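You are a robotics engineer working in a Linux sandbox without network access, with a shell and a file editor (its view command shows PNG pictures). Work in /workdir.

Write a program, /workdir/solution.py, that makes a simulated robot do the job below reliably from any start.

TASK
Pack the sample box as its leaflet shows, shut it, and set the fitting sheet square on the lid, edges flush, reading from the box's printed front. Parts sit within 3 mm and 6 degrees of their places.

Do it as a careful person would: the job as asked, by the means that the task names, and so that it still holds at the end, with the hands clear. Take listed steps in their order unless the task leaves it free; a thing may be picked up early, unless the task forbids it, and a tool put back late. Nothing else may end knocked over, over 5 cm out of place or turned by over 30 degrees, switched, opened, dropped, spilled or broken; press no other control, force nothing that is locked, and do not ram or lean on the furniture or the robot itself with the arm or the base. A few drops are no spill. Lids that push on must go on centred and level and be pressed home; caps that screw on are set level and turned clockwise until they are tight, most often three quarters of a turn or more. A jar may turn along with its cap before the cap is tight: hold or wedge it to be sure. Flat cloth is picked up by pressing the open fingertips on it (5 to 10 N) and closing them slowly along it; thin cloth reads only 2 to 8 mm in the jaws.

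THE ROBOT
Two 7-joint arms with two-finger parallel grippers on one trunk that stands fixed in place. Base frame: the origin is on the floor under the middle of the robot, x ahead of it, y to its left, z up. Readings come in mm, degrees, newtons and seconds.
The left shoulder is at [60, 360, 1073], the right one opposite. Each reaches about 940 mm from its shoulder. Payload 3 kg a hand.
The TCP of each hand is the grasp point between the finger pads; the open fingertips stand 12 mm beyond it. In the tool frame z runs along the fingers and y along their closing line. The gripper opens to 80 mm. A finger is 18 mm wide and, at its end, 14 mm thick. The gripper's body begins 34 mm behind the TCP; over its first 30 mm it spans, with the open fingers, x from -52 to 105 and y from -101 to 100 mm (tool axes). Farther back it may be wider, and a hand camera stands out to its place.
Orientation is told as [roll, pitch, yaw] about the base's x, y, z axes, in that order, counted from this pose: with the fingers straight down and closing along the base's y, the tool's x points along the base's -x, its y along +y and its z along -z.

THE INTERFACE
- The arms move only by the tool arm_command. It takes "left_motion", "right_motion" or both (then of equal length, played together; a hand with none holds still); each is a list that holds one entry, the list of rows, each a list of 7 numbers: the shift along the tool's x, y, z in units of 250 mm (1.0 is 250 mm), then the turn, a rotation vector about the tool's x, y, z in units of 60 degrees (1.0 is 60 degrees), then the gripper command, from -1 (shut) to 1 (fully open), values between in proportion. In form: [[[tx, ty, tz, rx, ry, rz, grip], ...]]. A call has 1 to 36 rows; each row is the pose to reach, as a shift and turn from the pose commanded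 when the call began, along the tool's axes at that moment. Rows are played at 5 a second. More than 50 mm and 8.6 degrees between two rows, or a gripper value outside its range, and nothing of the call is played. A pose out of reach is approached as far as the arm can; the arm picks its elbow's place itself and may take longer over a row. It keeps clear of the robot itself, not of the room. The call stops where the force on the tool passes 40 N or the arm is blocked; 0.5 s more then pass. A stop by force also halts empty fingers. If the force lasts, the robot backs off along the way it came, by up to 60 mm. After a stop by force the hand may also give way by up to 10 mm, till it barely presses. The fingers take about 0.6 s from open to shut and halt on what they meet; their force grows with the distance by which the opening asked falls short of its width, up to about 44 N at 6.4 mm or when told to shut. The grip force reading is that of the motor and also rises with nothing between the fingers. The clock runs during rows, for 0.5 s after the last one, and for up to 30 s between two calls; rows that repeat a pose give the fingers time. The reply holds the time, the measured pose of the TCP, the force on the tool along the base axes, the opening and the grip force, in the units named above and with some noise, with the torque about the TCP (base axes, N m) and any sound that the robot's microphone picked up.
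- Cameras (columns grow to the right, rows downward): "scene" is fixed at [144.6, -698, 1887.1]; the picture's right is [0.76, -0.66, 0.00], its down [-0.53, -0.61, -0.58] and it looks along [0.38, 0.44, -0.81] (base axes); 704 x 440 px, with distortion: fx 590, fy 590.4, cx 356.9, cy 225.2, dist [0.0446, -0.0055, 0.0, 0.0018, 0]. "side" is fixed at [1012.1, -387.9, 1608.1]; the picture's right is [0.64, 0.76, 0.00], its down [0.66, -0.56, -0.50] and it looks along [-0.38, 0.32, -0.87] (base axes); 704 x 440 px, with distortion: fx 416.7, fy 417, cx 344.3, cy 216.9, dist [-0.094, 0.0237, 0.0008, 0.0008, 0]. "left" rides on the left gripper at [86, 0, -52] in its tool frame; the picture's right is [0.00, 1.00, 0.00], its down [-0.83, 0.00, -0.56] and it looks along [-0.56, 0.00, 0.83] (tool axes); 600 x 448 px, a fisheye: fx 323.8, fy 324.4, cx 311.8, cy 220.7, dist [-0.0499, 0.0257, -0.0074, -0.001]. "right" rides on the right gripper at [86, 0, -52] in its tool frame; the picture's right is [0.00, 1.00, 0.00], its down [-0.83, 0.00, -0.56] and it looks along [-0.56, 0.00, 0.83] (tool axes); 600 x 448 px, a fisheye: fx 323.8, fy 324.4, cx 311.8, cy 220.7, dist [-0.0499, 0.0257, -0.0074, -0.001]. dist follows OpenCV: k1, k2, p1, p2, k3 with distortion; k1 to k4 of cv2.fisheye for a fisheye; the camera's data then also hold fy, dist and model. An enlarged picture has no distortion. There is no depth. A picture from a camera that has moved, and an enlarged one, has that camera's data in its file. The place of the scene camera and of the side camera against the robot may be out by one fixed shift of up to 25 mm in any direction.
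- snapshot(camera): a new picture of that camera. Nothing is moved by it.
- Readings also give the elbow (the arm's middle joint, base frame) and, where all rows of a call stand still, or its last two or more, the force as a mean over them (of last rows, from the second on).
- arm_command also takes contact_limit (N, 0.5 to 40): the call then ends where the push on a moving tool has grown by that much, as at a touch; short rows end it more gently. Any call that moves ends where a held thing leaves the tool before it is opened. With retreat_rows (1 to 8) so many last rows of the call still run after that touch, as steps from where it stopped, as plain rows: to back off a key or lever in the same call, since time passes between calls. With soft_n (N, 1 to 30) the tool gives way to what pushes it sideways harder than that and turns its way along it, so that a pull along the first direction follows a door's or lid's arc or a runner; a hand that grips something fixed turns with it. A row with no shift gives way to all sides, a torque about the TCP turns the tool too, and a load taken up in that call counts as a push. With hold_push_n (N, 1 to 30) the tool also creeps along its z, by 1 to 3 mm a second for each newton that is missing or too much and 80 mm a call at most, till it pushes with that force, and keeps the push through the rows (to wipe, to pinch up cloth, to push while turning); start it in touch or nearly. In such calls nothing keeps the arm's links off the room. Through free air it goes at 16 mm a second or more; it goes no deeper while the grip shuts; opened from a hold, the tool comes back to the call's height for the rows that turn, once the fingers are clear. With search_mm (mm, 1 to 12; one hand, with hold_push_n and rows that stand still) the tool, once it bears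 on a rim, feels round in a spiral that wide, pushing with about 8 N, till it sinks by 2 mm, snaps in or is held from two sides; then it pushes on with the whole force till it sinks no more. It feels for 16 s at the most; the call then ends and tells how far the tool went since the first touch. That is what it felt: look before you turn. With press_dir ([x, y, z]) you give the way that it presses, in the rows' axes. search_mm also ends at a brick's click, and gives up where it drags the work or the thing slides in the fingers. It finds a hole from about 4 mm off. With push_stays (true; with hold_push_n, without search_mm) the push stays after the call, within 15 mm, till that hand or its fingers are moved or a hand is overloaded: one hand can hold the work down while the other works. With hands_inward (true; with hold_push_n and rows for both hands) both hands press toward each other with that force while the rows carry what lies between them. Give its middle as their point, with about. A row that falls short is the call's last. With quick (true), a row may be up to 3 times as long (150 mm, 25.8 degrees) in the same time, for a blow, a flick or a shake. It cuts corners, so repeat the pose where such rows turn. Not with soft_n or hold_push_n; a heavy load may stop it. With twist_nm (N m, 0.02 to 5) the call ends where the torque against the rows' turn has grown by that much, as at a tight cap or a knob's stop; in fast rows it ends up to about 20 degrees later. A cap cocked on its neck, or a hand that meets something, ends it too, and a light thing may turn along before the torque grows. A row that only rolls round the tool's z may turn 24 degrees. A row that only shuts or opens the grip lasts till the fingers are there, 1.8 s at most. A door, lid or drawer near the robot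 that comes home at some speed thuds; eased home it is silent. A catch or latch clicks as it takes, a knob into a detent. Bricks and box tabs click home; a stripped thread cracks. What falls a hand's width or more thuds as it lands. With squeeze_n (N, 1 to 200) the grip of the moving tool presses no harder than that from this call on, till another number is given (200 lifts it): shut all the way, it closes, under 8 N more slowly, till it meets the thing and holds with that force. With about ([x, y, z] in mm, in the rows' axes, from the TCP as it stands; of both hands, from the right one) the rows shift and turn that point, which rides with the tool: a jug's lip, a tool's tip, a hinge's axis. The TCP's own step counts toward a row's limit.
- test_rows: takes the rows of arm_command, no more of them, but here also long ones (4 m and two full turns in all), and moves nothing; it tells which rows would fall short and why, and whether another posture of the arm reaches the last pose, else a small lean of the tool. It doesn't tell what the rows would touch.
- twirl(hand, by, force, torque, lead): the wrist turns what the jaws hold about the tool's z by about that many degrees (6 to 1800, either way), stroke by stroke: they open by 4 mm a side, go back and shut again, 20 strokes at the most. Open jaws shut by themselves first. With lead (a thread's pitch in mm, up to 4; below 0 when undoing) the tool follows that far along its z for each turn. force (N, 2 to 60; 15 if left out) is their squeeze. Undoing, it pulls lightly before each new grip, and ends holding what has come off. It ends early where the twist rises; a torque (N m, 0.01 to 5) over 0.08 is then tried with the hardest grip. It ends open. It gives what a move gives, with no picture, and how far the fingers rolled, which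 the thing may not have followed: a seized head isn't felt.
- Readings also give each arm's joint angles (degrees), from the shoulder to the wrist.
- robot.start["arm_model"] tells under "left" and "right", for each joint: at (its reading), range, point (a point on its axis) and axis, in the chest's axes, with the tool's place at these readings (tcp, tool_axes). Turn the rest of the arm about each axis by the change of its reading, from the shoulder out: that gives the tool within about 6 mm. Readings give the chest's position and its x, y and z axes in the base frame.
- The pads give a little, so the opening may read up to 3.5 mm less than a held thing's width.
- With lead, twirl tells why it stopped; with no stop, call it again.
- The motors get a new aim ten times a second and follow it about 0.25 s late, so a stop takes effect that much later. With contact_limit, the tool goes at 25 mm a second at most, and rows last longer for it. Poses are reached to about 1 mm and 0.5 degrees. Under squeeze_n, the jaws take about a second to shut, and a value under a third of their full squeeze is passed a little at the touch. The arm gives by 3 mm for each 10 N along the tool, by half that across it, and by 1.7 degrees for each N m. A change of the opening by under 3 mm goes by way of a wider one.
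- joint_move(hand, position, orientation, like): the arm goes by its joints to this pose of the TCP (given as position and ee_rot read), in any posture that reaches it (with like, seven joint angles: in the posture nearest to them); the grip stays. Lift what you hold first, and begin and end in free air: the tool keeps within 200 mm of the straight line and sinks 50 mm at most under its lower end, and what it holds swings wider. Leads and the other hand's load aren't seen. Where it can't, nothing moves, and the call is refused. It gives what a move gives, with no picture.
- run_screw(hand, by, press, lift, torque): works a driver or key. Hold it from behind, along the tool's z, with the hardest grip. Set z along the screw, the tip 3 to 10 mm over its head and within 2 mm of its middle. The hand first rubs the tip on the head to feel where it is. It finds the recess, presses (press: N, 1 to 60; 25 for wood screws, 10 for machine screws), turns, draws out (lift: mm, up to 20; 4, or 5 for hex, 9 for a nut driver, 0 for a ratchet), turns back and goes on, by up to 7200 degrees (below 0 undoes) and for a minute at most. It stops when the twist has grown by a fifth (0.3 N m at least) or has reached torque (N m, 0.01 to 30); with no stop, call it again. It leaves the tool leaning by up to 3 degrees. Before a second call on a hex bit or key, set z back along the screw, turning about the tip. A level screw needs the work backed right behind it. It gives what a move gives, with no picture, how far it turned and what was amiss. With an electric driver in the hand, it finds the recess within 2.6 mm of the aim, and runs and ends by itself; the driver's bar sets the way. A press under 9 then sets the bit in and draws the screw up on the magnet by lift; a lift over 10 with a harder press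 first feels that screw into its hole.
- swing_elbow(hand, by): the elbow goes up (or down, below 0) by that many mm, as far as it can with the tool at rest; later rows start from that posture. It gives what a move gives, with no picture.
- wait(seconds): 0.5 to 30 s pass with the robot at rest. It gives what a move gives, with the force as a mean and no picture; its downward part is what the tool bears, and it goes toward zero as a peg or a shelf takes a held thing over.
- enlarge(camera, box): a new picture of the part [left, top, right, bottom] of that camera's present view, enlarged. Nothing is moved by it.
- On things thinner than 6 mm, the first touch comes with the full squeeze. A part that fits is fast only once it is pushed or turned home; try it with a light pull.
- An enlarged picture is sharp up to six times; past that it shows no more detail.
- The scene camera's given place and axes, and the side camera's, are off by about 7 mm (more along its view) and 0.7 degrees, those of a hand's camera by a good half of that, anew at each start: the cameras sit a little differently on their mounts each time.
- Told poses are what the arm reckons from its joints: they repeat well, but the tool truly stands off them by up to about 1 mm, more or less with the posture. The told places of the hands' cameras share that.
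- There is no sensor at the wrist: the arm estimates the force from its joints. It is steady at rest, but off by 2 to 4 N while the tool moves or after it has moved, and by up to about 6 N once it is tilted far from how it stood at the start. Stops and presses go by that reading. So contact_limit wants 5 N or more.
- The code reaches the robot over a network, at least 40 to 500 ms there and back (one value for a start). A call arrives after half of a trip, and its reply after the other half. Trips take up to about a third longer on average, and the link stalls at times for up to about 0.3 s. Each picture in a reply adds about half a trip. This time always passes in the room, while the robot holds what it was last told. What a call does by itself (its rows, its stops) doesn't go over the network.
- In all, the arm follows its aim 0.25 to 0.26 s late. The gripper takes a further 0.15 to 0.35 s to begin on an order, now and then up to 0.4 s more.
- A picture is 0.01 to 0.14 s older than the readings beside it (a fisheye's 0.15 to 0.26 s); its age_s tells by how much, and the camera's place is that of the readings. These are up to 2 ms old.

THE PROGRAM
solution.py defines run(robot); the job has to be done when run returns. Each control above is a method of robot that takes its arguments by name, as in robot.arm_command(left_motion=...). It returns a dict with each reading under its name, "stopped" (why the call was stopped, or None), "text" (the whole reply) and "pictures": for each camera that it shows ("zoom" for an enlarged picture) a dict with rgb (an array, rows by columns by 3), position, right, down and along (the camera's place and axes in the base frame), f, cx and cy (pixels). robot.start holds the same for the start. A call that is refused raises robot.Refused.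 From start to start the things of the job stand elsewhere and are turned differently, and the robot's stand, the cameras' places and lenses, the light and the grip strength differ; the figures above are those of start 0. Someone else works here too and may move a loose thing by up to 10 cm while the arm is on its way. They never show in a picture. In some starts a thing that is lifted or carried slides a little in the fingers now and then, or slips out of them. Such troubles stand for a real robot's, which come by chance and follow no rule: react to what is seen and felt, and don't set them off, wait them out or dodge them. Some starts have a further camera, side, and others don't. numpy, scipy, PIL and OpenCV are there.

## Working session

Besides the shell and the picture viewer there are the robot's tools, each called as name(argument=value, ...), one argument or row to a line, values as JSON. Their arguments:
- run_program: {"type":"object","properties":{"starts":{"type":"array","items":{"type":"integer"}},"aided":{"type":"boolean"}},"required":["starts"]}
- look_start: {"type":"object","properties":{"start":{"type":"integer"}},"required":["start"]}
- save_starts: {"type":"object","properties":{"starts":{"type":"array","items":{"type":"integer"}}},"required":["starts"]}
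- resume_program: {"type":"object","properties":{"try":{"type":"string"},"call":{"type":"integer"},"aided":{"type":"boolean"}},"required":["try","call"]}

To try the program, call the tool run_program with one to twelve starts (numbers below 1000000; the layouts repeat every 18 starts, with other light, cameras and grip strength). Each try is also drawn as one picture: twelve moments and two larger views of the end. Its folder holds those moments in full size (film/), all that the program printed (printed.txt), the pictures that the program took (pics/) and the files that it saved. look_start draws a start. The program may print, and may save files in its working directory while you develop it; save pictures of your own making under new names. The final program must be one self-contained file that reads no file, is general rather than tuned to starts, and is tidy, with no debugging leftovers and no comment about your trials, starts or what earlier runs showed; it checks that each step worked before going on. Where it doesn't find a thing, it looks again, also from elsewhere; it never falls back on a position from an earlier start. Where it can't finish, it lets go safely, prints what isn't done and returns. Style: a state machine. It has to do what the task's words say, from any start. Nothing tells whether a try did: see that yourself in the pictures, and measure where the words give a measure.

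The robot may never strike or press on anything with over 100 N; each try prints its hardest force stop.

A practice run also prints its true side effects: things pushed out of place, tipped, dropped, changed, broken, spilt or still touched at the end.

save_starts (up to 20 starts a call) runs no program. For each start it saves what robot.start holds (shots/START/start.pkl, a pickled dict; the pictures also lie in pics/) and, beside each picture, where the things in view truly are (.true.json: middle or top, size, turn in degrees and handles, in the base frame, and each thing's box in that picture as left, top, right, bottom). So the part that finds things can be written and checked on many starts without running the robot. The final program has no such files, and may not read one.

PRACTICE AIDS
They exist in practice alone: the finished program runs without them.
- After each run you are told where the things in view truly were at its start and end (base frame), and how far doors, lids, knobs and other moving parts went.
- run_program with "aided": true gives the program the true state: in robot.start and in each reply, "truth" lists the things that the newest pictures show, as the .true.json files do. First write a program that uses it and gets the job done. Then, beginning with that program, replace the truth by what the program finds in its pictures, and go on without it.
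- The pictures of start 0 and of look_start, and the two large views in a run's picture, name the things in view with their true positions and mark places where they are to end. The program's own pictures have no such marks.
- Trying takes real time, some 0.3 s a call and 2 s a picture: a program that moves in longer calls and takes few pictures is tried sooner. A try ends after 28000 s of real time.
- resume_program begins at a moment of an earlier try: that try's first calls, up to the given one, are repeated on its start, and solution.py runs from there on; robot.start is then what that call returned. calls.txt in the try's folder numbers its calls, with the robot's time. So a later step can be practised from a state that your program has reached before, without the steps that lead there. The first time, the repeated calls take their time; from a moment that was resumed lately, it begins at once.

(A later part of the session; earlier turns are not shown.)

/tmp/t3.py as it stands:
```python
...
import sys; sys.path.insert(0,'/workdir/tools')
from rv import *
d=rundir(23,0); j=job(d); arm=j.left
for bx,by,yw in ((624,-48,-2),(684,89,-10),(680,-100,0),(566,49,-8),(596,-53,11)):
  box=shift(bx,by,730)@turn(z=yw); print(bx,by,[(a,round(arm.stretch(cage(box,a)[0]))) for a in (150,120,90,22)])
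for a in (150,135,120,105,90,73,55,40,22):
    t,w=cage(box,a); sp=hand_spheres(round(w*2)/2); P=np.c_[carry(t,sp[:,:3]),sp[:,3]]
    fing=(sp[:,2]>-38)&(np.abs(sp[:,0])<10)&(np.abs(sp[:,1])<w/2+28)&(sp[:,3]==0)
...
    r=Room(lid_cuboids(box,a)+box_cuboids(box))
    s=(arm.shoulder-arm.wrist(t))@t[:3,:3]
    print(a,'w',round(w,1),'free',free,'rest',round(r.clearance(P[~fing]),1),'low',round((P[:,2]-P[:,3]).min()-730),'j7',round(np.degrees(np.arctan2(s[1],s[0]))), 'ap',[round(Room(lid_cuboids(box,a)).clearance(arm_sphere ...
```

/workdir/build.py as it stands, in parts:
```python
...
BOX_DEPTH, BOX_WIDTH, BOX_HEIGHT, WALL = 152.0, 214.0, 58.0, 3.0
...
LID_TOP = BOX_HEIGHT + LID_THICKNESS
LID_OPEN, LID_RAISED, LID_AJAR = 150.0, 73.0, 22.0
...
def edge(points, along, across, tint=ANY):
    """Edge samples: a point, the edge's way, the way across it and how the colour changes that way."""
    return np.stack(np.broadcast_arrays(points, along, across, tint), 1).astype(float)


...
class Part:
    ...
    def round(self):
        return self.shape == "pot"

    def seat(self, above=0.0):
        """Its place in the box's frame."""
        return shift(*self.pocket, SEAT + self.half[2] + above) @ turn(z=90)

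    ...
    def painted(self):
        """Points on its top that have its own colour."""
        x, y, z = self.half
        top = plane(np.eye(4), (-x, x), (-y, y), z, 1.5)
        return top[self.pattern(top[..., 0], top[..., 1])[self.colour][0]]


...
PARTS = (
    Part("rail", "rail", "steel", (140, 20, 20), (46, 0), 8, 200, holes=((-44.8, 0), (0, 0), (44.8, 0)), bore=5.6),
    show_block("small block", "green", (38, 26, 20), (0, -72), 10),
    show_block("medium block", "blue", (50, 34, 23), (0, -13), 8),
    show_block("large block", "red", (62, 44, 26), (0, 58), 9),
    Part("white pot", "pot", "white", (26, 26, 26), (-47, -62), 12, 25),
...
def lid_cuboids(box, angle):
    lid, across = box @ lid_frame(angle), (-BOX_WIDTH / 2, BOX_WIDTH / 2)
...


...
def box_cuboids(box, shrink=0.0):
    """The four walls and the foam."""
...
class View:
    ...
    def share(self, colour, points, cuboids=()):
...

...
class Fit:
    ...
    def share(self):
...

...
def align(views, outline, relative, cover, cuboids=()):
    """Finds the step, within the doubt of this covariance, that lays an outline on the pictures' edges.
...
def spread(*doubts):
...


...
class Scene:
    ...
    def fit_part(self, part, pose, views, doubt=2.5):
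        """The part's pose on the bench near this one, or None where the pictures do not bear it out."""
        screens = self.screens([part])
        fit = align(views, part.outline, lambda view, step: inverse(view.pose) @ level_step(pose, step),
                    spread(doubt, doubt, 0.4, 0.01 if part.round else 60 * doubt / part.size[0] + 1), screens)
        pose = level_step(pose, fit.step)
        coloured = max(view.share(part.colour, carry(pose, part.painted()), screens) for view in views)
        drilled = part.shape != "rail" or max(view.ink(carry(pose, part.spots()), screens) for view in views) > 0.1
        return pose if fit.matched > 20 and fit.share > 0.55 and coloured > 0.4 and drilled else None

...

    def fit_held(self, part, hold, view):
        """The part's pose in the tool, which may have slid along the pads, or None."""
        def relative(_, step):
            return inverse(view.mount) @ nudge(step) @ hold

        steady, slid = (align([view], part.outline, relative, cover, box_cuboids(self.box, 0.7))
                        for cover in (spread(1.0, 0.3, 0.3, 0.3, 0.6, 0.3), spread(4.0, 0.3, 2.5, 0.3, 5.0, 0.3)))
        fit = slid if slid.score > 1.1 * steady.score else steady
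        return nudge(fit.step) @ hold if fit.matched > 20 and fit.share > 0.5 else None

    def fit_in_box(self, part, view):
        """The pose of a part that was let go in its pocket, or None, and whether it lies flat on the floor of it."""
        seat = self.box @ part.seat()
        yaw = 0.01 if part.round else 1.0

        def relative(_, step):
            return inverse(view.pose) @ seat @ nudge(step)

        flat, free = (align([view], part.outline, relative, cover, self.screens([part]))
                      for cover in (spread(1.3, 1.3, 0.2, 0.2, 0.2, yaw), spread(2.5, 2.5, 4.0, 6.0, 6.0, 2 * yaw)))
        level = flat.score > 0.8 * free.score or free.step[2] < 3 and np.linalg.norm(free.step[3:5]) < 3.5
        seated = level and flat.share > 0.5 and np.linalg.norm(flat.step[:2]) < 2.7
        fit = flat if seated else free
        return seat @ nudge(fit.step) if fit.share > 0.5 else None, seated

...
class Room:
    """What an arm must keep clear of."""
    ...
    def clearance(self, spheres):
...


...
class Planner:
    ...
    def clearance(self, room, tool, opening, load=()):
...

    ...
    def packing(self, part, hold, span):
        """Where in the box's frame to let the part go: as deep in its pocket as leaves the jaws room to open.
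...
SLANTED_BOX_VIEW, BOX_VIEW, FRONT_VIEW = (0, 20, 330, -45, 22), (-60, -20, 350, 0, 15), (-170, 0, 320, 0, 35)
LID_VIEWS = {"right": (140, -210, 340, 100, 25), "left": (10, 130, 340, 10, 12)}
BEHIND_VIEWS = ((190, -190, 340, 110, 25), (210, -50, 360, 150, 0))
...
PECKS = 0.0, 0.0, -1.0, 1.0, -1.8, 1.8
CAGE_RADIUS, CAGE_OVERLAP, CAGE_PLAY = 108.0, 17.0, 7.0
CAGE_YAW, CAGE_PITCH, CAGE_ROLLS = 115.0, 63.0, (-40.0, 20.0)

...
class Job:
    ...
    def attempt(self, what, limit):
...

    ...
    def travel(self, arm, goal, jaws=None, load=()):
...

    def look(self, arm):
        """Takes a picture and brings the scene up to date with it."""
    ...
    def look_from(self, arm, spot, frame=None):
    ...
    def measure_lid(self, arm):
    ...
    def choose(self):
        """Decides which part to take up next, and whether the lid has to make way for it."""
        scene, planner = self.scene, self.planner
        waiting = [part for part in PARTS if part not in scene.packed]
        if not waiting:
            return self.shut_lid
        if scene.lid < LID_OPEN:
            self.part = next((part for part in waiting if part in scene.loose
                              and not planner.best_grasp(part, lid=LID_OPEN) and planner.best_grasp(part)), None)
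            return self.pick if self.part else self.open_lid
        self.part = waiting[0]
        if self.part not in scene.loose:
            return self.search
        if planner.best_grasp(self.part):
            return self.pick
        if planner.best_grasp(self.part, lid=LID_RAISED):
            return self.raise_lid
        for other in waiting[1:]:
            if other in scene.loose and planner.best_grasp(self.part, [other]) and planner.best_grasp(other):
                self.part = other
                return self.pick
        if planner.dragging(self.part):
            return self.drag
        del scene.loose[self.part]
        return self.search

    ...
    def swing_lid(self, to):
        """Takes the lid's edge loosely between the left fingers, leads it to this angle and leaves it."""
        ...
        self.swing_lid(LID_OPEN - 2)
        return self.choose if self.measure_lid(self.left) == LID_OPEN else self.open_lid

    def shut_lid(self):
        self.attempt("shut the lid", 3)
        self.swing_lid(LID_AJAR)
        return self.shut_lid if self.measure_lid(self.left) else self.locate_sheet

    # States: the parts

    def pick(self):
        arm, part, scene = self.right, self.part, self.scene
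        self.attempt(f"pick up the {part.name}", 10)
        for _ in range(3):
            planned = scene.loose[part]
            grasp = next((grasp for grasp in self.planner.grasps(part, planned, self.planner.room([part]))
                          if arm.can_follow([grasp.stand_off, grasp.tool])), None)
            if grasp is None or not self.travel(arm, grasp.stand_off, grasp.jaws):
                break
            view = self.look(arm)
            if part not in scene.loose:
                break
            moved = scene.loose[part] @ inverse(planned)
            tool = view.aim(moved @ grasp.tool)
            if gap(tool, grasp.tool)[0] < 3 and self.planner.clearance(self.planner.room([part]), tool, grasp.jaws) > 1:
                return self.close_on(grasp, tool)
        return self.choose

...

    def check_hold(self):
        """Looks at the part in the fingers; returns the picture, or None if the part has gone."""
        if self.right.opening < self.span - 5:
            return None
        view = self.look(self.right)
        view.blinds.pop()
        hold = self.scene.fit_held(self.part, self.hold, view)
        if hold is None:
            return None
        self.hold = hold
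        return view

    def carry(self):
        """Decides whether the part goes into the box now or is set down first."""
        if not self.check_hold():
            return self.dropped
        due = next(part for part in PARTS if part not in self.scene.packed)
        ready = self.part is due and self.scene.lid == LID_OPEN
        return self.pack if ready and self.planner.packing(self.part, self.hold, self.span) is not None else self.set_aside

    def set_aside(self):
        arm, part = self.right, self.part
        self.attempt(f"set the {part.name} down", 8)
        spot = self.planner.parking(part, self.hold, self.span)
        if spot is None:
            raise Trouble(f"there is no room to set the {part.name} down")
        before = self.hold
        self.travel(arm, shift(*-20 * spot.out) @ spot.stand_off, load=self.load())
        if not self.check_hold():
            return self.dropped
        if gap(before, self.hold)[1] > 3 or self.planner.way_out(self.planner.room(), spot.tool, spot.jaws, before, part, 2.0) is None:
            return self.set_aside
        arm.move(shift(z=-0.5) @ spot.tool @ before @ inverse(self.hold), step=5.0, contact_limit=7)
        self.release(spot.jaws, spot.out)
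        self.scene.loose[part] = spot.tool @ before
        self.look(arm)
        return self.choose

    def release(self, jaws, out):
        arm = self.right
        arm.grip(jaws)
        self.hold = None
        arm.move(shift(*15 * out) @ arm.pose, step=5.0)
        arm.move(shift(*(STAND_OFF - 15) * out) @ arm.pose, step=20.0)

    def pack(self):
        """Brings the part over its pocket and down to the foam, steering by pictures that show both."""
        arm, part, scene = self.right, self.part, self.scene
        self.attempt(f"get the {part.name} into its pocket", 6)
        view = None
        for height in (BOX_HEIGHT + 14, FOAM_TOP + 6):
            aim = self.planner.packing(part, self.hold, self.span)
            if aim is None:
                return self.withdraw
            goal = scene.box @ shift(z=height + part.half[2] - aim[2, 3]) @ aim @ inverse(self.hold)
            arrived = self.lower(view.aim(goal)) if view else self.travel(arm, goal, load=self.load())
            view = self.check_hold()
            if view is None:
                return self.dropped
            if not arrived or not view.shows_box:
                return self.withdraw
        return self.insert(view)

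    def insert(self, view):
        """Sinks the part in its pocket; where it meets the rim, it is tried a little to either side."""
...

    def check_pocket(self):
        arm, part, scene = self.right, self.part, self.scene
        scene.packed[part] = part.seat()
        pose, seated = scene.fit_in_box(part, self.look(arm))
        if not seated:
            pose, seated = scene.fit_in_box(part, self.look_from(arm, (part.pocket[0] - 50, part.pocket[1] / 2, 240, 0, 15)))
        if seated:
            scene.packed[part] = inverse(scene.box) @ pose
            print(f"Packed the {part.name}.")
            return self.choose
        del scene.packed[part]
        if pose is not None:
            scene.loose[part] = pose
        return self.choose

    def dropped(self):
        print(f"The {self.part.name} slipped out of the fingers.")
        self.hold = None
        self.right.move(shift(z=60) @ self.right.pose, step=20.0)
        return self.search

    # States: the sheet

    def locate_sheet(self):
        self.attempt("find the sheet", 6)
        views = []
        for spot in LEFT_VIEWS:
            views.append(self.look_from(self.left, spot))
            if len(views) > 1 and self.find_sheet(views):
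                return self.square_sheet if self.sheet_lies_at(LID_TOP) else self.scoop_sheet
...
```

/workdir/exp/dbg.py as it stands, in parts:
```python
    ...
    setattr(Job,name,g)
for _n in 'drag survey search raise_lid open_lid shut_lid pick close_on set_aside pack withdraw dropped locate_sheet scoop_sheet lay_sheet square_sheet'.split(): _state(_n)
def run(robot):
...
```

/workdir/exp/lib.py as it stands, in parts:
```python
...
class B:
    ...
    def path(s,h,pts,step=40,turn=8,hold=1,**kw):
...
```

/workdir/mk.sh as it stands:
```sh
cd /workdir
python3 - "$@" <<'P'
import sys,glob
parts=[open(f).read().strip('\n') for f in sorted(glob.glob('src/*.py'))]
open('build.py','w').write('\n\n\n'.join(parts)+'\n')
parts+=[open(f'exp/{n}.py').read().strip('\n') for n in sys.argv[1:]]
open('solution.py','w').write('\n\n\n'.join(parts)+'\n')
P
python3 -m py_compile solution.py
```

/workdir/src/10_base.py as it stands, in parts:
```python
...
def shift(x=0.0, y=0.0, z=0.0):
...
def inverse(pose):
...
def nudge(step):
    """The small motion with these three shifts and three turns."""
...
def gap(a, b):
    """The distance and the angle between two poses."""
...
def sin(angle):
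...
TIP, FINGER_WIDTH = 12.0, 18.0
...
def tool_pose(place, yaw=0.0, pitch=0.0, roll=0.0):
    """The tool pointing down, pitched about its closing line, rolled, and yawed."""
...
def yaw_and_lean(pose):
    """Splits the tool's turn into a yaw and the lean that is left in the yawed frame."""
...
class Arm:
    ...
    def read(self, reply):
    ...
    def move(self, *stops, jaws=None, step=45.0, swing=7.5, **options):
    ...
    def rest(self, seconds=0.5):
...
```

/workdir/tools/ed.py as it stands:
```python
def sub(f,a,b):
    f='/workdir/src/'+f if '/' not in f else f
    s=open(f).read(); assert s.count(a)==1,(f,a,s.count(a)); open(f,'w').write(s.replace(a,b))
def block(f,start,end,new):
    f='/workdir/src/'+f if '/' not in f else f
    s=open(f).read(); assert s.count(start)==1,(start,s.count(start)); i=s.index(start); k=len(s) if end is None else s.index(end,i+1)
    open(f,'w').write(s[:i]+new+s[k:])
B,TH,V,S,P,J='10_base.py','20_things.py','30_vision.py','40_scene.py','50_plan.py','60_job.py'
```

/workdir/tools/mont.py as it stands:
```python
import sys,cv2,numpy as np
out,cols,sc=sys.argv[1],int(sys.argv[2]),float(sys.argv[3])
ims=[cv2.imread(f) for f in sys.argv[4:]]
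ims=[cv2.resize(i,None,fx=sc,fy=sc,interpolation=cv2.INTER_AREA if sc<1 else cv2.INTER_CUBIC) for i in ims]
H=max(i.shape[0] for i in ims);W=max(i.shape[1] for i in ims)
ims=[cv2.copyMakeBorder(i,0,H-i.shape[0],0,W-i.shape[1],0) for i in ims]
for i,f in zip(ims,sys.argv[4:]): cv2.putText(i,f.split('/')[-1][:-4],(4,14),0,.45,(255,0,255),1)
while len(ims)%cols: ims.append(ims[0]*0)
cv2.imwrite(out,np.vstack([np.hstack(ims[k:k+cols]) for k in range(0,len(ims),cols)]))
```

```bash
cd /workdir && python3 - <<'E'
import sys; sys.path.insert(0,'/workdir/tools')
from ed import *
sub(J,'120.0, 17.0, 7.0','108.0, 17.0, 7.0'); sub(J,'(-35.0, 28.0)','(-40.0, 20.0)')
s=open('/tmp/t3.py').read().replace("free=[round(da,1) for da in np.arange(-8,8.1,.5) if Room(lid_cuboids(box,a+da)).clearance(P[fing])>0]","free=[round(Room(c).clearance(P[fing]),1) for c in (lid_cuboids(box,a)[1:],box_cuboids(box))]").replace("free[:1],free[-1:]","free").replace(",yaw_and_lean(t),",",")
open('/tmp/t3.py','w').write("import numpy; numpy.set_printoptions(legacy='1.25')\n"+s)
E
sh mk.sh dbg && python3 /tmp/t3.py
```

```text
624 -48 [(150, 624), (120, 579), (90, 525), (22, 450)]
684 89 [(150, 690), (120, 645), (90, 590), (22, 506)]
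680 -100 [(150, 684), (120, 640), (90, 588), (22, 515)]
566 49 [(150, 572), (120, 525), (90, 470), (22, 390)]
596 -53 [(150, 551), (120, 509), (90, 462), (22, 410)]
150 w 39.0 free [21.6, 82.6] rest 26.2 low 79 j7 122 ap [11.9, 11.9, 11.9, 14.6]
135 w 28.9 free [24.8, 89.9] rest 26.6 low 101 j7 125 ap [14.2, 14.2, 14.2, 18.0]
120 w 21.3 free [25.6, 94.8] rest 20.4 low 119 j7 127 ap [15.5, 15.5, 15.5, 17.7]
105 w 19.2 free [23.4, 93.2] rest 16.4 low 132 j7 112 ap [16.1, 16.1, 16.1, 19.0]
90 w 16.6 free [21.2, 92.7] rest 13.3 low 134 j7 98 ap [13.3, 17.1, 17.1, 21.1]
73 w 13.5 free [19.4, 84.5] rest 11.4 low 122 j7 83 ap [11.4, 18.0, 18.0, 23.6]
55 w 10.9 free [17.9, 68.1] rest 8.5 low 93 j7 69 ap [8.5, 18.5, 18.5, 25.7]
40 w 16.0 free [12.4, 48.1] rest 8.2 low 74 j7 65 ap [8.2, 17.8, 19.1, 26.3]
22 w 25.8 free [5.0, 17.9] rest 7.7 low 45 j7 59 ap [3.1, 9.2, 15.1, 26.6]
```

```bash
cd /workdir && cat > /tmp/e2.py <<'E'
import sys; sys.path.insert(0,'/workdir/tools')
from ed import *
block(S,'    def fit_held','    def fit_in_box','''    def fit_held(self, part, hold, view):
        """The part's pose in the tool, which may have slid or twisted between the pads, or None."""
        def relative(_, step):
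            return inverse(view.mount) @ nudge(step) @ hold

        best = None
        for doubts in ((1.0, 0.3, 0.3, 0.3, 0.6, 0.3), (4.0, 0.3, 2.5, 0.3, 5.0, 0.3), (4.0, 0.8, 3.0, 4.0, 12.0, 2.0)):
            fit = align([view], part.outline, relative, spread(doubts), box_cuboids(self.box, 0.7))
            if fit.matched > 20 and fit.share > 0.5 and (best is None or fit.score > 1.1 * best.score):
                best = fit
        return best and nudge(best.step) @ hold

''')
block(J,'    def check_hold','    def set_aside','''    def check_hold(self):
        """Looks at the part in the fingers; returns the picture, or None if it does not show how the part is held."""
        if not self.holding():
            return None
        view = self.look(self.right)
        view.blinds.pop()
        hold = self.scene.fit_held(self.part, self.hold, view)
        if hold is None:
            self.right.rest()
            return None
        self.hold = hold
        return view

    def holding(self):
        return self.right.opening > min(self.part.size) / 2

    def carry(self):
        """Decides whether the part goes into the box now or is set down first."""
        seen = self.check_hold()
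        if not self.holding():
            return self.dropped
        due = next(part for part in PARTS if part not in self.scene.packed)
        ready = seen and self.part is due and self.scene.lid == LID_OPEN
        return self.pack if ready and self.planner.packing(self.part, self.hold, self.span) is not None else self.set_aside

''')
sub(J,'''        if not self.check_hold():
            return self.dropped
        if gap(before''','''        self.check_hold()
        if not self.holding():
            return self.dropped
        if gap(before''')
sub(J,'''            if view is None:
                return self.dropped
            if not arrived or not view.shows_box:
                return self.withdraw''','''            if not (arrived and view and view.shows_box):
                return self.withdraw''')
sub(J,'''            if view is None:
                return self.dropped
            off =''','''            if view is None:
                break
            off =''')
sub(J,'''        arm = self.right
        bottom = (arm.pose''','''        arm = self.right
        if not self.holding():
            return self.dropped
        bottom = (arm.pose''')
sub(J,'''            return self.shut_lid
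        if scene.lid < LID_OPEN:''','''            return self.inspect
        if scene.lid < LID_OPEN:''')
block(J,'    def shut_lid','    # States: the parts','''    def shut_lid(self):
        self.attempt("shut the lid", 3)
        self.swing_lid(LID_AJAR)
        return self.shut_lid if self.measure_lid(self.left) > LID_AJAR else self.press_lid

    def press_lid(self):
        """Presses the lid home near its front edge."""
        arm, scene = self.left, self.scene
        self.attempt("press the lid home", 3)
        home = scene.box @ tool_pose((25 - BOX_DEPTH / 2, 0, LID_TOP + TIP))
        if self.travel(arm, shift(z=15 + BOX_DEPTH * sin(scene.lid)) @ home, 0.0):
            arm.move(shift(z=-6) @ home, step=3.0, contact_limit=12)
            arm.move(shift(z=40) @ home, step=15.0)
        return self.press_lid if self.measure_lid(arm) else self.locate_sheet

''')
block(J,'    def dropped','    # States: the sheet','''    def inspect(self):
        """A last look at every part in the box before the lid hides them."""
        self.attempt("get every part to lie in its pocket", 4)
        for self.part in PARTS:
            self.scene.packed.pop(self.part)
            if not self.seated(self.latest if self.part is not PARTS[0] else self.look_from(self.right, CLOSE_BOX_VIEW)):
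                return self.choose
        return self.shut_lid

    def dropped(self):
        print(f"The {self.part.name} slipped out of the fingers.")
        self.hold = None
        self.right.move(shift(z=60) @ self.right.pose, step=20.0)
        return self.search

''')
block(J,'    def check_pocket','    def inspect','''    def seated(self, part, view):
        """Whether the part lies in its pocket; where the picture leaves a doubt, a second one is taken from above it."""
        scene = self.scene
        scene.packed[part] = part.seat()
        pose, seated = scene.fit_in_box(part, view)
        if not seated:
            pose, seated = scene.fit_in_box(part, self.look_from(self.right, (part.pocket[0] - 50, part.pocket[1] / 2, 240, 0, 15)))
        del scene.packed[part]
        if seated:
            scene.packed[part] = inverse(scene.box) @ pose
        elif pose is not None:
            scene.loose[part] = pose
        return seated

    def check_pocket(self):
        self.scene.packed[self.part] = self.part.seat()
        if self.seated(self.part, self.look(self.right)):
            print(f"Packed the {self.part.name}.")
        return self.choose

''')
block(J,'''        for self.part in PARTS:''','''    def dropped''','''        view = self.look_from(self.right, CLOSE_BOX_VIEW)
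        return self.shut_lid if all(self.seated(part, view) for part in PARTS) else self.choose

''')
sub(J,'LID_VIEWS = {','CLOSE_BOX_VIEW = (-40, 0, 250, 0, 10)\nLID_VIEWS = {')
# stricter colours
sub(S,'''        coloured = max(view.share(part.colour, carry(pose, part.painted()), screens) for view in views)
''','''        painted = part.painted()
        coloured = min(max(view.share(part.colour, carry(pose, painted[painted[:, 0] * end > 0]), screens) for view in views)
                       for end in (1, -1))
''')
sub(S,'and coloured > 0.4 and','and coloured > 0.35 and')
sub(J,'''            if grasp is None or not self.travel(arm, grasp.stand_off, grasp.jaws):
                break
''','''            if grasp is None or not self.travel(arm, grasp.stand_off, grasp.jaws):
                del scene.loose[part]
                break
''')
E
python3 /tmp/e2.py && sed -i "s/'drag survey search/'press_lid inspect drag survey search/" exp/dbg.py && sh mk.sh dbg && echo ok
```

```text
ok
```

run_program(
  starts=[0,10],
  aided=true,
)

```text
start 0: the program ran to its end; ended at 667 s after 363 calls; force stops 0; side effects: none; picture: runs/024_start0/film.png
truly, at the start (base frame, mm): white sample box middle [624.0, -48.0, 759.0], turned -92.0 degrees; sample rail middle [833.0, -325.0, 740.0], turned 9.0 degrees; large show block middle [724.0, -248.0, 743.0], turned -82.0 degrees; medium show block middle [773.0, -163.0, 741.0], turned -173.0 degrees; small show block middle [485.0, -372.0, 740.0], turned 119.0 degrees; yellow grease pot middle [659.0, -205.0, 744.0], turned -100.0 degrees; white cap pot middle [721.0, -343.0, 743.0], turned -163.0 degrees; orange seal pack middle [568.0, -279.0, 742.0], turned -103.0 degrees; fitting sheet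 middle [582.0, 154.0, 765.0], turned 1.0 degrees; blue camera head middle [572.0, -438.0, 779.0], turned -90.0 degrees; sheet rest middle [582.0, 154.0, 747.0], turned -83.0 degrees; green magnet head middle [634.0, -438.0, 781.0], turned -90.0 degrees; sample box lid middle [770.0, -53.0, 827.0], turned to 150.0 degrees (shut 0.0, open 150.0); tool block middle [665.0, -438.0, 763.0], turned -90.0 degrees; red probe head middle [696.0, -438.0, 775.0], turned -90.0 degrees; dock post middle [645.0, -528.0, 775.0], turned -94.0 degrees
truly, at the end (base frame, mm): white sample box middle [624.0, -52.0, 759.0], turned -91.0 degrees; sample rail middle [670.0, -53.0, 764.0], turned 88.0 degrees; large show block middle [626.0, 6.0, 767.0], turned -91.0 degrees; medium show block middle [624.0, -65.0, 765.0], turned 89.0 degrees; small show block middle [623.0, -124.0, 764.0], turned -91.0 degrees; yellow grease pot middle [578.0, 11.0, 768.0], turned -9.0 degrees; white cap pot middle [575.0, -113.0, 767.0], turned 93.0 degrees; orange seal pack middle [576.0, -52.0, 766.0], turned 89.0 degrees; fitting sheet middle [624.0, -52.0, 791.0], turned -91.0 degrees; blue camera head middle [572.0, -438.0, 779.0], turned -90.0 degrees; green magnet head middle [634.0, -438.0, 781.0], turned -90.0 degrees; red probe head middle [696.0, -438.0, 775.0], turned -90.0 degrees; dock post middle [645.0, -528.0, 775.0], turned -94.0 degrees; tool block middle [665.0, -438.0, 763.0], turned -90.0 degrees
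truly, parts that move: sample box lid turns from 0 (shut) to 150 (open) degrees: 150 at the start, -0 to 150 on the way, -0 at the end
[ 0.01 -0.   -0.16]
   v258 pocket True [-0.24  0.45 -0.03] [-0.01  0.01  0.  ]
#258 t=470 shut_lid 
  #268 heard click
   v272 lid 0.0 -0.0
#272 t=506 press_lid 
  #274 STOP stopped in row 8 (left hand): the force on the tool changed by as much as was asked; the commanded pose now lies on the row's line, as far along as the tool got
  #274 short left [7.18 0.16] joints [8.9, 46.6, 32.8, 100.0, -34.7, 43.8, 58.1] F [0.1, 0.9, 1.7] w 0.0
   v278 lid -0.0 -0.0
#278 t=516 locate_sheet 
   v280 no box
   v282 sheet [-204.94  -45.82  -25.79] [ 0.    0.   92.09]
#282 t=521 scoop_sheet 
   v287 no box
   v287 sheet [-204.73  -45.3   -25.45] [ 0.   0.  92.1]
#299 t=551 lay_sheet 
#309 t=577 locate_sheet 
   v312 no box
   v314 no box
   v314 sheet [16.16  1.03  0.26] [  0.     0.   179.85]
#314 t=588 square_sheet 
   v316 no box
   v316 sheet [16.29  0.99  0.37] [ 0.    0.   -0.05]
  #318 STOP stopped in row 8 (left hand): the force on the tool changed by as much as was asked; the commanded pose now lies on the row's line, as far along as the tool got
  #318 short left [2.74 0.1 ] joints [67.1, 56.1, -38.7, 86.3, 40.9, 52.2, 14.0] F [0.2, -0.7, 1.4] w 80.0
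#322 t=602 square_sheet 
   v325 no box
   v325 sheet [5.63 0.79 0.22] [ 0.    0.   -0.24]
#331 t=616 square_sheet 
   v334 no box
   v334 sheet [ 3.3  -0.24  0.29] [ 0.    0.   -0.24]
  #336 STOP stopped in row 8 (left hand): the force on the tool changed by as much as was asked; the commanded pose now lies on the row's line, as far along as the tool got
  #336 short left [2.71 0.13] joints [67.0, 55.6, -38.7, 87.3, 40.8, 52.1, 13.3] F [0.1, 0.3, 1.8] w 80.0
#340 t=630 square_sheet 
   v343 no box
   v343 sheet [1.73 0.4  0.59] [ 0.    0.   -0.33]
  #345 STOP stopped in row 8 (left hand): the force on the tool changed by as much as was asked; the commanded pose now lies on the row's line, as far along as the tool got
  #345 short left [2.78 0.35] joints [68.0, 55.9, -39.8, 87.8, 42.1, 51.8, 12.5] F [-0.1, 1.9, 1.9] w 80.0
#349 t=644 square_sheet 
   v352 no box
   v352 sheet [0.84 0.27 0.11] [ 0.    0.   -0.12]
  #354 STOP stopped in row 7 (left hand): the force on the tool changed by as much as was asked; the commanded pose now lies on the row's line, as far along as the tool got
  #354 short left [2.95 0.24] joints [68.4, 56.2, -40.6, 87.7, 43.1, 52.5, 12.4] F [0.2, 1.1, 2.7] w 80.0
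#358 t=658 square_sheet 
   v361 no box
   v361 sheet [ 0.44 -0.02  0.3 ] [ 0.    0.   -0.15]
Done.
calls 363 time 666.6 cpu 39

start 10: the program ran to its end; ended at 123 s after 65 calls; force stops 0; side effects: none; picture: runs/024_start10/film.png
truly, at the start (base frame, mm): white sample box middle [596.0, -53.0, 759.0], turned -79.0 degrees; sample rail middle [791.0, -312.0, 740.0], turned -91.0 degrees; large show block middle [691.0, -271.0, 743.0], turned -142.0 degrees; medium show block middle [866.0, -290.0, 741.0], turned -96.0 degrees; small show block middle [597.0, -349.0, 740.0], turned 125.0 degrees; yellow grease pot middle [477.0, -316.0, 744.0], turned -56.0 degrees; white cap pot middle [744.0, -357.0, 743.0], turned -140.0 degrees; orange seal pack middle [585.0, -265.0, 742.0], turned -101.0 degrees; fitting sheet middle [615.0, 190.0, 765.0], turned -17.0 degrees; blue camera head middle [572.0, -438.0, 779.0], turned -90.0 degrees; sample box lid middle [739.0, -25.0, 827.0], turned to 150.0 degrees (shut 0.0, open 150.0); sheet rest middle [615.0, 190.0, 747.0], turned -101.0 degrees; green magnet head middle [634.0, -438.0, 781.0], turned -90.0 degrees; red probe head middle [696.0, -438.0, 775.0], turned -90.0 degrees; tool block middle [665.0, -438.0, 763.0], turned -90.0 degrees; dock post middle [645.0, -528.0, 775.0], turned -94.0 degrees
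truly, at the end (base frame, mm): white sample box middle [599.0, -52.0, 759.0], turned -79.0 degrees; sample rail middle [644.0, -43.0, 764.0], turned 100.0 degrees; large show block middle [691.0, -271.0, 743.0], turned -142.0 degrees; medium show block middle [866.0, -290.0, 741.0], turned -96.0 degrees; small show block middle [600.0, -348.0, 740.0], turned 125.0 degrees; yellow grease pot middle [477.0, -316.0, 744.0], turned -56.0 degrees; white cap pot middle [744.0, -357.0, 743.0], turned -140.0 degrees; orange seal pack middle [585.0, -265.0, 742.0], turned -101.0 degrees; fitting sheet middle [615.0, 190.0, 765.0], turned -17.0 degrees; blue camera head middle [572.0, -438.0, 779.0], turned -90.0 degrees; green magnet head middle [634.0, -438.0, 781.0], turned -90.0 degrees; red probe head middle [696.0, -438.0, 775.0], turned -90.0 degrees; dock post middle [645.0, -528.0, 775.0], turned -94.0 degrees; tool block middle [665.0, -438.0, 763.0], turned -90.0 degrees
truly, parts that move: sample box lid turns from 0 (shut) to 150 (open) degrees: 150 at the start, 150 to 150 on the way, 150 at the end
#0 t=0 survey 
   v024 sheet [-234.09   64.14  -25.92] [  -0.     -0.   -117.91]
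   find rail [ 140. -293.   10.] v024
   find small block [ -57. -292.   10.] v024
   find medium block [ 218. -286.   12.] v024
   find large block [  50. -233.   13.] v024
   find white pot [  85. -328.   13.] v024
   find orange pack [ -53. -207.   12.] v024
   find yellow pot [-170. -236.   14.] v024
#24 t=37 pick rail
   v028 no box
#28 t=55 close_on  269 [-0.  0.  0.] jaws 36.0 out [0. 0. 1.]
   v036 no box
   v036 held w 19.8 d [-0.27  0.93 -0.28] [-0.1  -0.15  0.06] 
#36 t=65 pack rail
   v038 held w 19.8 d [ 0.06  0.1  -0.02] [-0.01 -0.   -0.03] in box [ 1.67 -1.05 46.81] [  0.29  15.94 178.9 ]
   v041 held w 19.8 d [ 0.09 -0.03  0.01] [0.   0.04 0.01] in box [ 0.85  0.63 14.65] [  -0.17  -15.83 -178.69]
   v044 held w 19.8 d [ 0.03 -0.03  0.06] [-0.   -0.03  0.  ] in box [0.19 1.25 3.66] [  0.21  15.76 179.08]
   v048 pocket True [-0.32  0.69 -0.03] [ 0.01 -0.07 -0.49]
Packed the rail.
#48 t=84 pick small block
   v051 no box
#51 t=90 close_on  -57 [  8. -24.  -0.] jaws 37.78346201920131 out [0. 0. 1.]
   v059 no box
   v059 held w 25.7 d [0.52 0.85 1.19] [6.33 9.26 0.79] 
#59 t=100 set_aside small block
   parking None
Stopped: there is no room to set the small block down
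  #60 STOP stopped in row 9 (right hand): the force on the tool changed by as much as was asked; the commanded pose now lies on the row's line, as far along as the tool got
  #60 short right [10.45  0.16] joints [38.2, 40.8, -36.3, 134.7, -28.8, -7.6, 98.4] F [1.1, 0.6, 1.1] w 25.7
Not done: pack the small block, pack the medium block, pack the large block, pack the white pot, pack the orange pack, pack the yellow pot, shut the lid, set the sheet on the lid
calls 65 time 122.7 cpu 27
```

```bash
cd /workdir; cp solution.py /tmp/sol_024.py; rm -f /tmp/a.png; python3 tools/mont.py /tmp/a.png 3 0.8 runs/024_start0/v258.png runs/024_start0/v278.png runs/024_start0/v287.png runs/024_start0/v314.png runs/024_start0/v316.png runs/024_start0/v361.png; grep -v "held\|no box\|find" runs/024_start0/printed.txt | cut -c1-130 | sed -n 1,75p
```

```text
#0 t=0 survey 
   v024 sheet [-200.4   -49.25  -25.62] [ 0.    0.   93.05]
#24 t=42 pick rail
#28 t=62 close_on  8 [-0.  0.  0.] jaws 36.0 out [0. 0. 1.]
#36 t=72 pack rail
   v048 pocket True [-0.56  1.19 -0.06] [0.01 0.01 0.31]
Packed the rail.
#48 t=92 pick small block
#51 t=98 close_on  -61 [-0.  0. -0.] jaws 42.0 out [0. 0. 1.]
#59 t=109 pack small block
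   v071 pocket True [ 0.02 -0.17 -0.04] [-0.    0.08 -0.13]
Packed the small block.
#71 t=129 raise_lid 
   v086 lid 73.4 72.6
#90 t=173 pick medium block
#93 t=178 close_on  187 [ -0. -12.  -0.] jaws 50.0 out [0. 0. 1.]
#101 t=190 set_aside medium block
  #102 test: right hand would fall short: row 5, 6, 7 (row 5: joint 7 at its end (1 is at the shoulder); short by 6.0 mm and 106.0
   parking [ 195.  -225.    11.5] [  0.     0.   -87.68]
#110 t=203 open_lid 
   v125 lid 150.0 150.0
#125 t=238 pick medium block
#129 t=246 close_on  90 [0. 0. 0.] jaws 50.0 out [0. 0. 1.]
#137 t=257 pack medium block
   v149 pocket True [-0.75 -0.59 -0.02] [ 0.01 -0.    0.14]
Packed the medium block.
#149 t=276 pick large block
#152 t=279 close_on  98 [ 0. -0. -0.] jaws 60.0 out [0. 0. 1.]
#160 t=291 pack large block
   v172 pocket True [-0.07 -0.2  -0.09] [0.03 0.14 0.18]
Packed the large block.
#172 t=309 pick white pot
#175 t=316 close_on  -77 [ -0. -12.  -0.] jaws 42.0 out [0. 0. 1.]
#183 t=328 pack white pot
   v196 pocket True [-0.06  0.03  0.01] [ 0.02  0.   -0.  ]
Packed the white pot.
#196 t=351 search orange pack
#199 t=359 pick orange pack
#202 t=362 close_on  -13 [-0.  0. -0.] jaws 66.0 out [0. 0. 1.]
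#210 t=374 pack orange pack
  #217 STOP stopped in row 4 (right hand): the force on the tool changed by as much as was asked; the commanded pose now lies on t
  #217 short right [4.26 0.29] joints [-23.9, 60.7, 59.6, 109.2, -68.4, 54.4, -106.8] F [0.1, -0.2, 0.4] w 48.5
   v226 pocket True [-0.83 -0.94  0.04] [ 0.02  0.01 -0.4 ]
Packed the orange pack.
#226 t=398 pick yellow pot
#229 t=403 close_on  88 [-0.  0.  0.] jaws 48.0 out [0. 0. 1.]
#237 t=415 pack yellow pot
  #246 STOP stopped in row 3 (right hand): the force on the tool changed by as much as was asked; the commanded pose now lies on t
  #246 short right [8.08 0.27] joints [-14.5, 63.2, 58.6, 100.7, -66.1, 57.3, -106.2] F [-1.5, -0.5, 4.0] w 30.7
   v255 pocket True [ 0.23 -0.39 -0.05] [-0.02  0.    0.  ]
Packed the yellow pot.
#255 t=462 inspect 
   v258 pocket True [-0.46  0.09 -0.  ] [ 0.01 -0.01 -0.69]
   v258 pocket True [-0.26 -0.48 -0.01] [-0.   -0.02  0.09]
   v258 pocket True [-0.83 -0.6  -0.02] [-0.01 -0.01  0.33]
   v258 pocket True [-0.35 -0.69 -0.03] [-0.02  0.04 -0.03]
   v258 pocket True [-0.07  0.79 -0.02] [-0.01 -0.01  0.  ]
   v258 pocket True [-1.03 -0.86  0.01] [ 0.01 -0.   -0.16]
   v258 pocket True [-0.24  0.45 -0.03] [-0.01  0.01  0.  ]
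#258 t=470 shut_lid 
  #268 heard click
   v272 lid 0.0 -0.0
#272 t=506 press_lid 
  #274 STOP stopped in row 8 (left hand): the force on the tool changed by as much as was asked; the commanded pose now lies on th
  #274 short left [7.18 0.16] joints [8.9, 46.6, 32.8, 100.0, -34.7, 43.8, 58.1] F [0.1, 0.9, 1.7] w 0.0
   v278 lid -0.0 -0.0
#278 t=516 locate_sheet 
   v282 sheet [-204.94  -45.82  -25.79] [ 0.    0.   92.09]
#282 t=521 scoop_sheet 
   v287 sheet [-204.73  -45.3   -25.45] [ 0.   0.  92.1]
#299 t=551 lay_sheet 
#309 t=577 locate_sheet 
   v314 sheet [16.16  1.03  0.26] [  0.     0.   179.85]
#314 t=588 square_sheet 
   v316 sheet [16.29  0.99  0.37] [ 0.    0.   -0.05]
```

View /tmp/a.png

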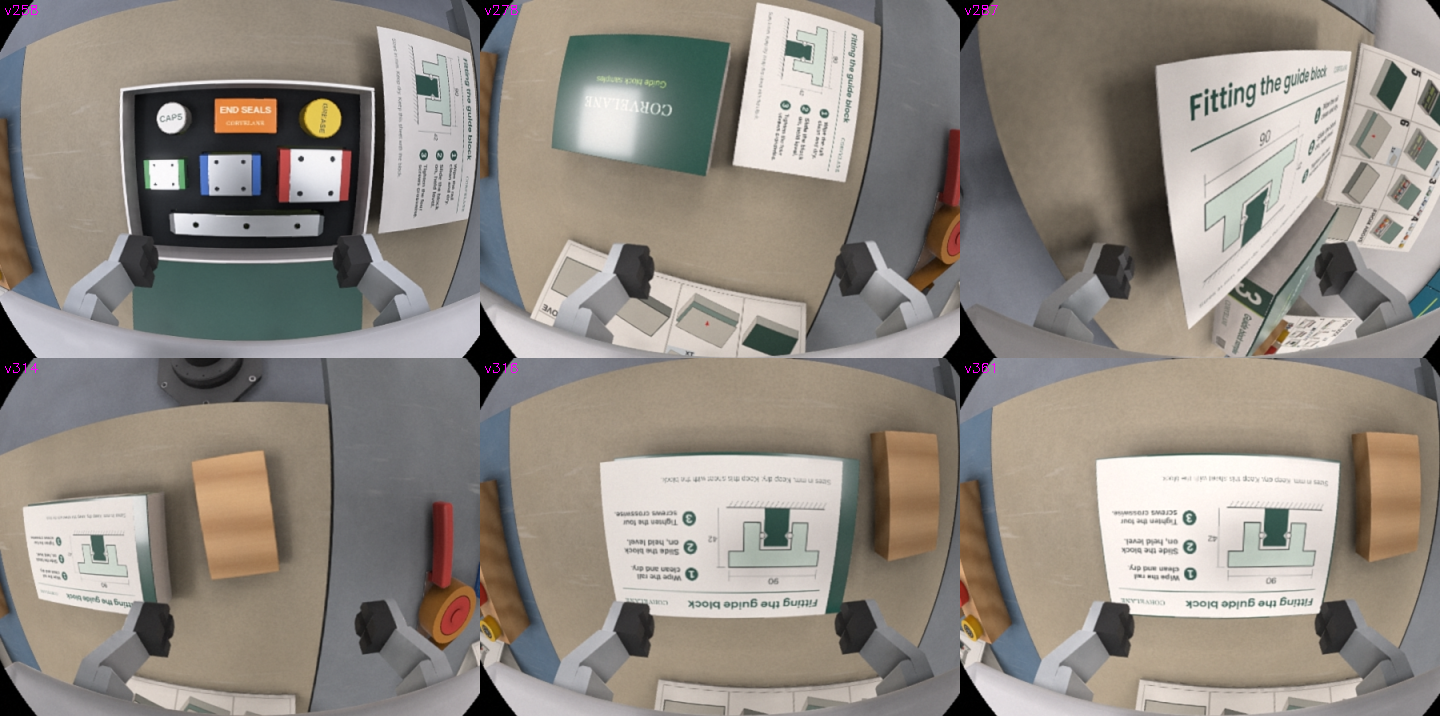

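```bash
cd /workdir && ls runs/00[2-7]_start0/pics | grep -i zoom | head -20; ls runs/00[2-7]_start0 | head -60; ls pics | head
```

```text
005_zoom.json
005_zoom.png
006_zoom.json
006_zoom.png
007_zoom.json
007_zoom.png
008_zoom.json
008_zoom.png
009_zoom.json
009_zoom.png
012_zoom.json
012_zoom.png
004_zoom.json
004_zoom.png
006_zoom.json
006_zoom.png
009_zoom.json
009_zoom.png
012_zoom.json
012_zoom.png
runs/002_start0:
calls.txt
film
film.png
pics
printed.txt
solution.py

runs/003_start0:
box0.json
box0.png
box1.json
box1.png
box2.json
box2.png
box3.json
box3.png
box4.json
box4.png
box5.json
box5.png
calls.txt
film
film.png
fing0.json
fing0.png
fing20.json
fing20.png
fit.json
handA.json
handA.png
handB.json
handB.png
handC.json
handC.png
handD.json
handD.png
handE.json
handE.png
handF.json
handF.png
large_show.json
large_show.png
pics
printed.txt
sample_rail.json
sample_rail.png
small_show.json
small_show.png
solution.py
yellow_grease.json
yellow_grease.png

runs/004_start0:
calls.txt
film
film.png
l0.json
l0.png
l100.json
```

```bash
cd /workdir && rm -f /tmp/a.png; ls runs/*/pics/*zoom.png | head -20; python3 tools/mont.py /tmp/a.png 3 0.6 $(ls runs/002_start0/pics/*zoom.png | head -6)
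```

```text
runs/002_start0/pics/005_zoom.png
runs/002_start0/pics/006_zoom.png
runs/002_start0/pics/007_zoom.png
runs/002_start0/pics/008_zoom.png
runs/002_start0/pics/009_zoom.png
runs/002_start0/pics/012_zoom.png
runs/003_start0/pics/004_zoom.png
runs/003_start0/pics/006_zoom.png
runs/003_start0/pics/009_zoom.png
runs/003_start0/pics/012_zoom.png
runs/003_start0/pics/014_zoom.png
runs/003_start0/pics/017_zoom.png
runs/003_start0/pics/021_zoom.png
runs/003_start0/pics/023_zoom.png
runs/003_start0/pics/025_zoom.png
runs/003_start0/pics/028_zoom.png
runs/003_start0/pics/033_zoom.png
runs/003_start0/pics/034_zoom.png
runs/003_start0/pics/037_zoom.png
runs/003_start0/pics/039_zoom.png
```

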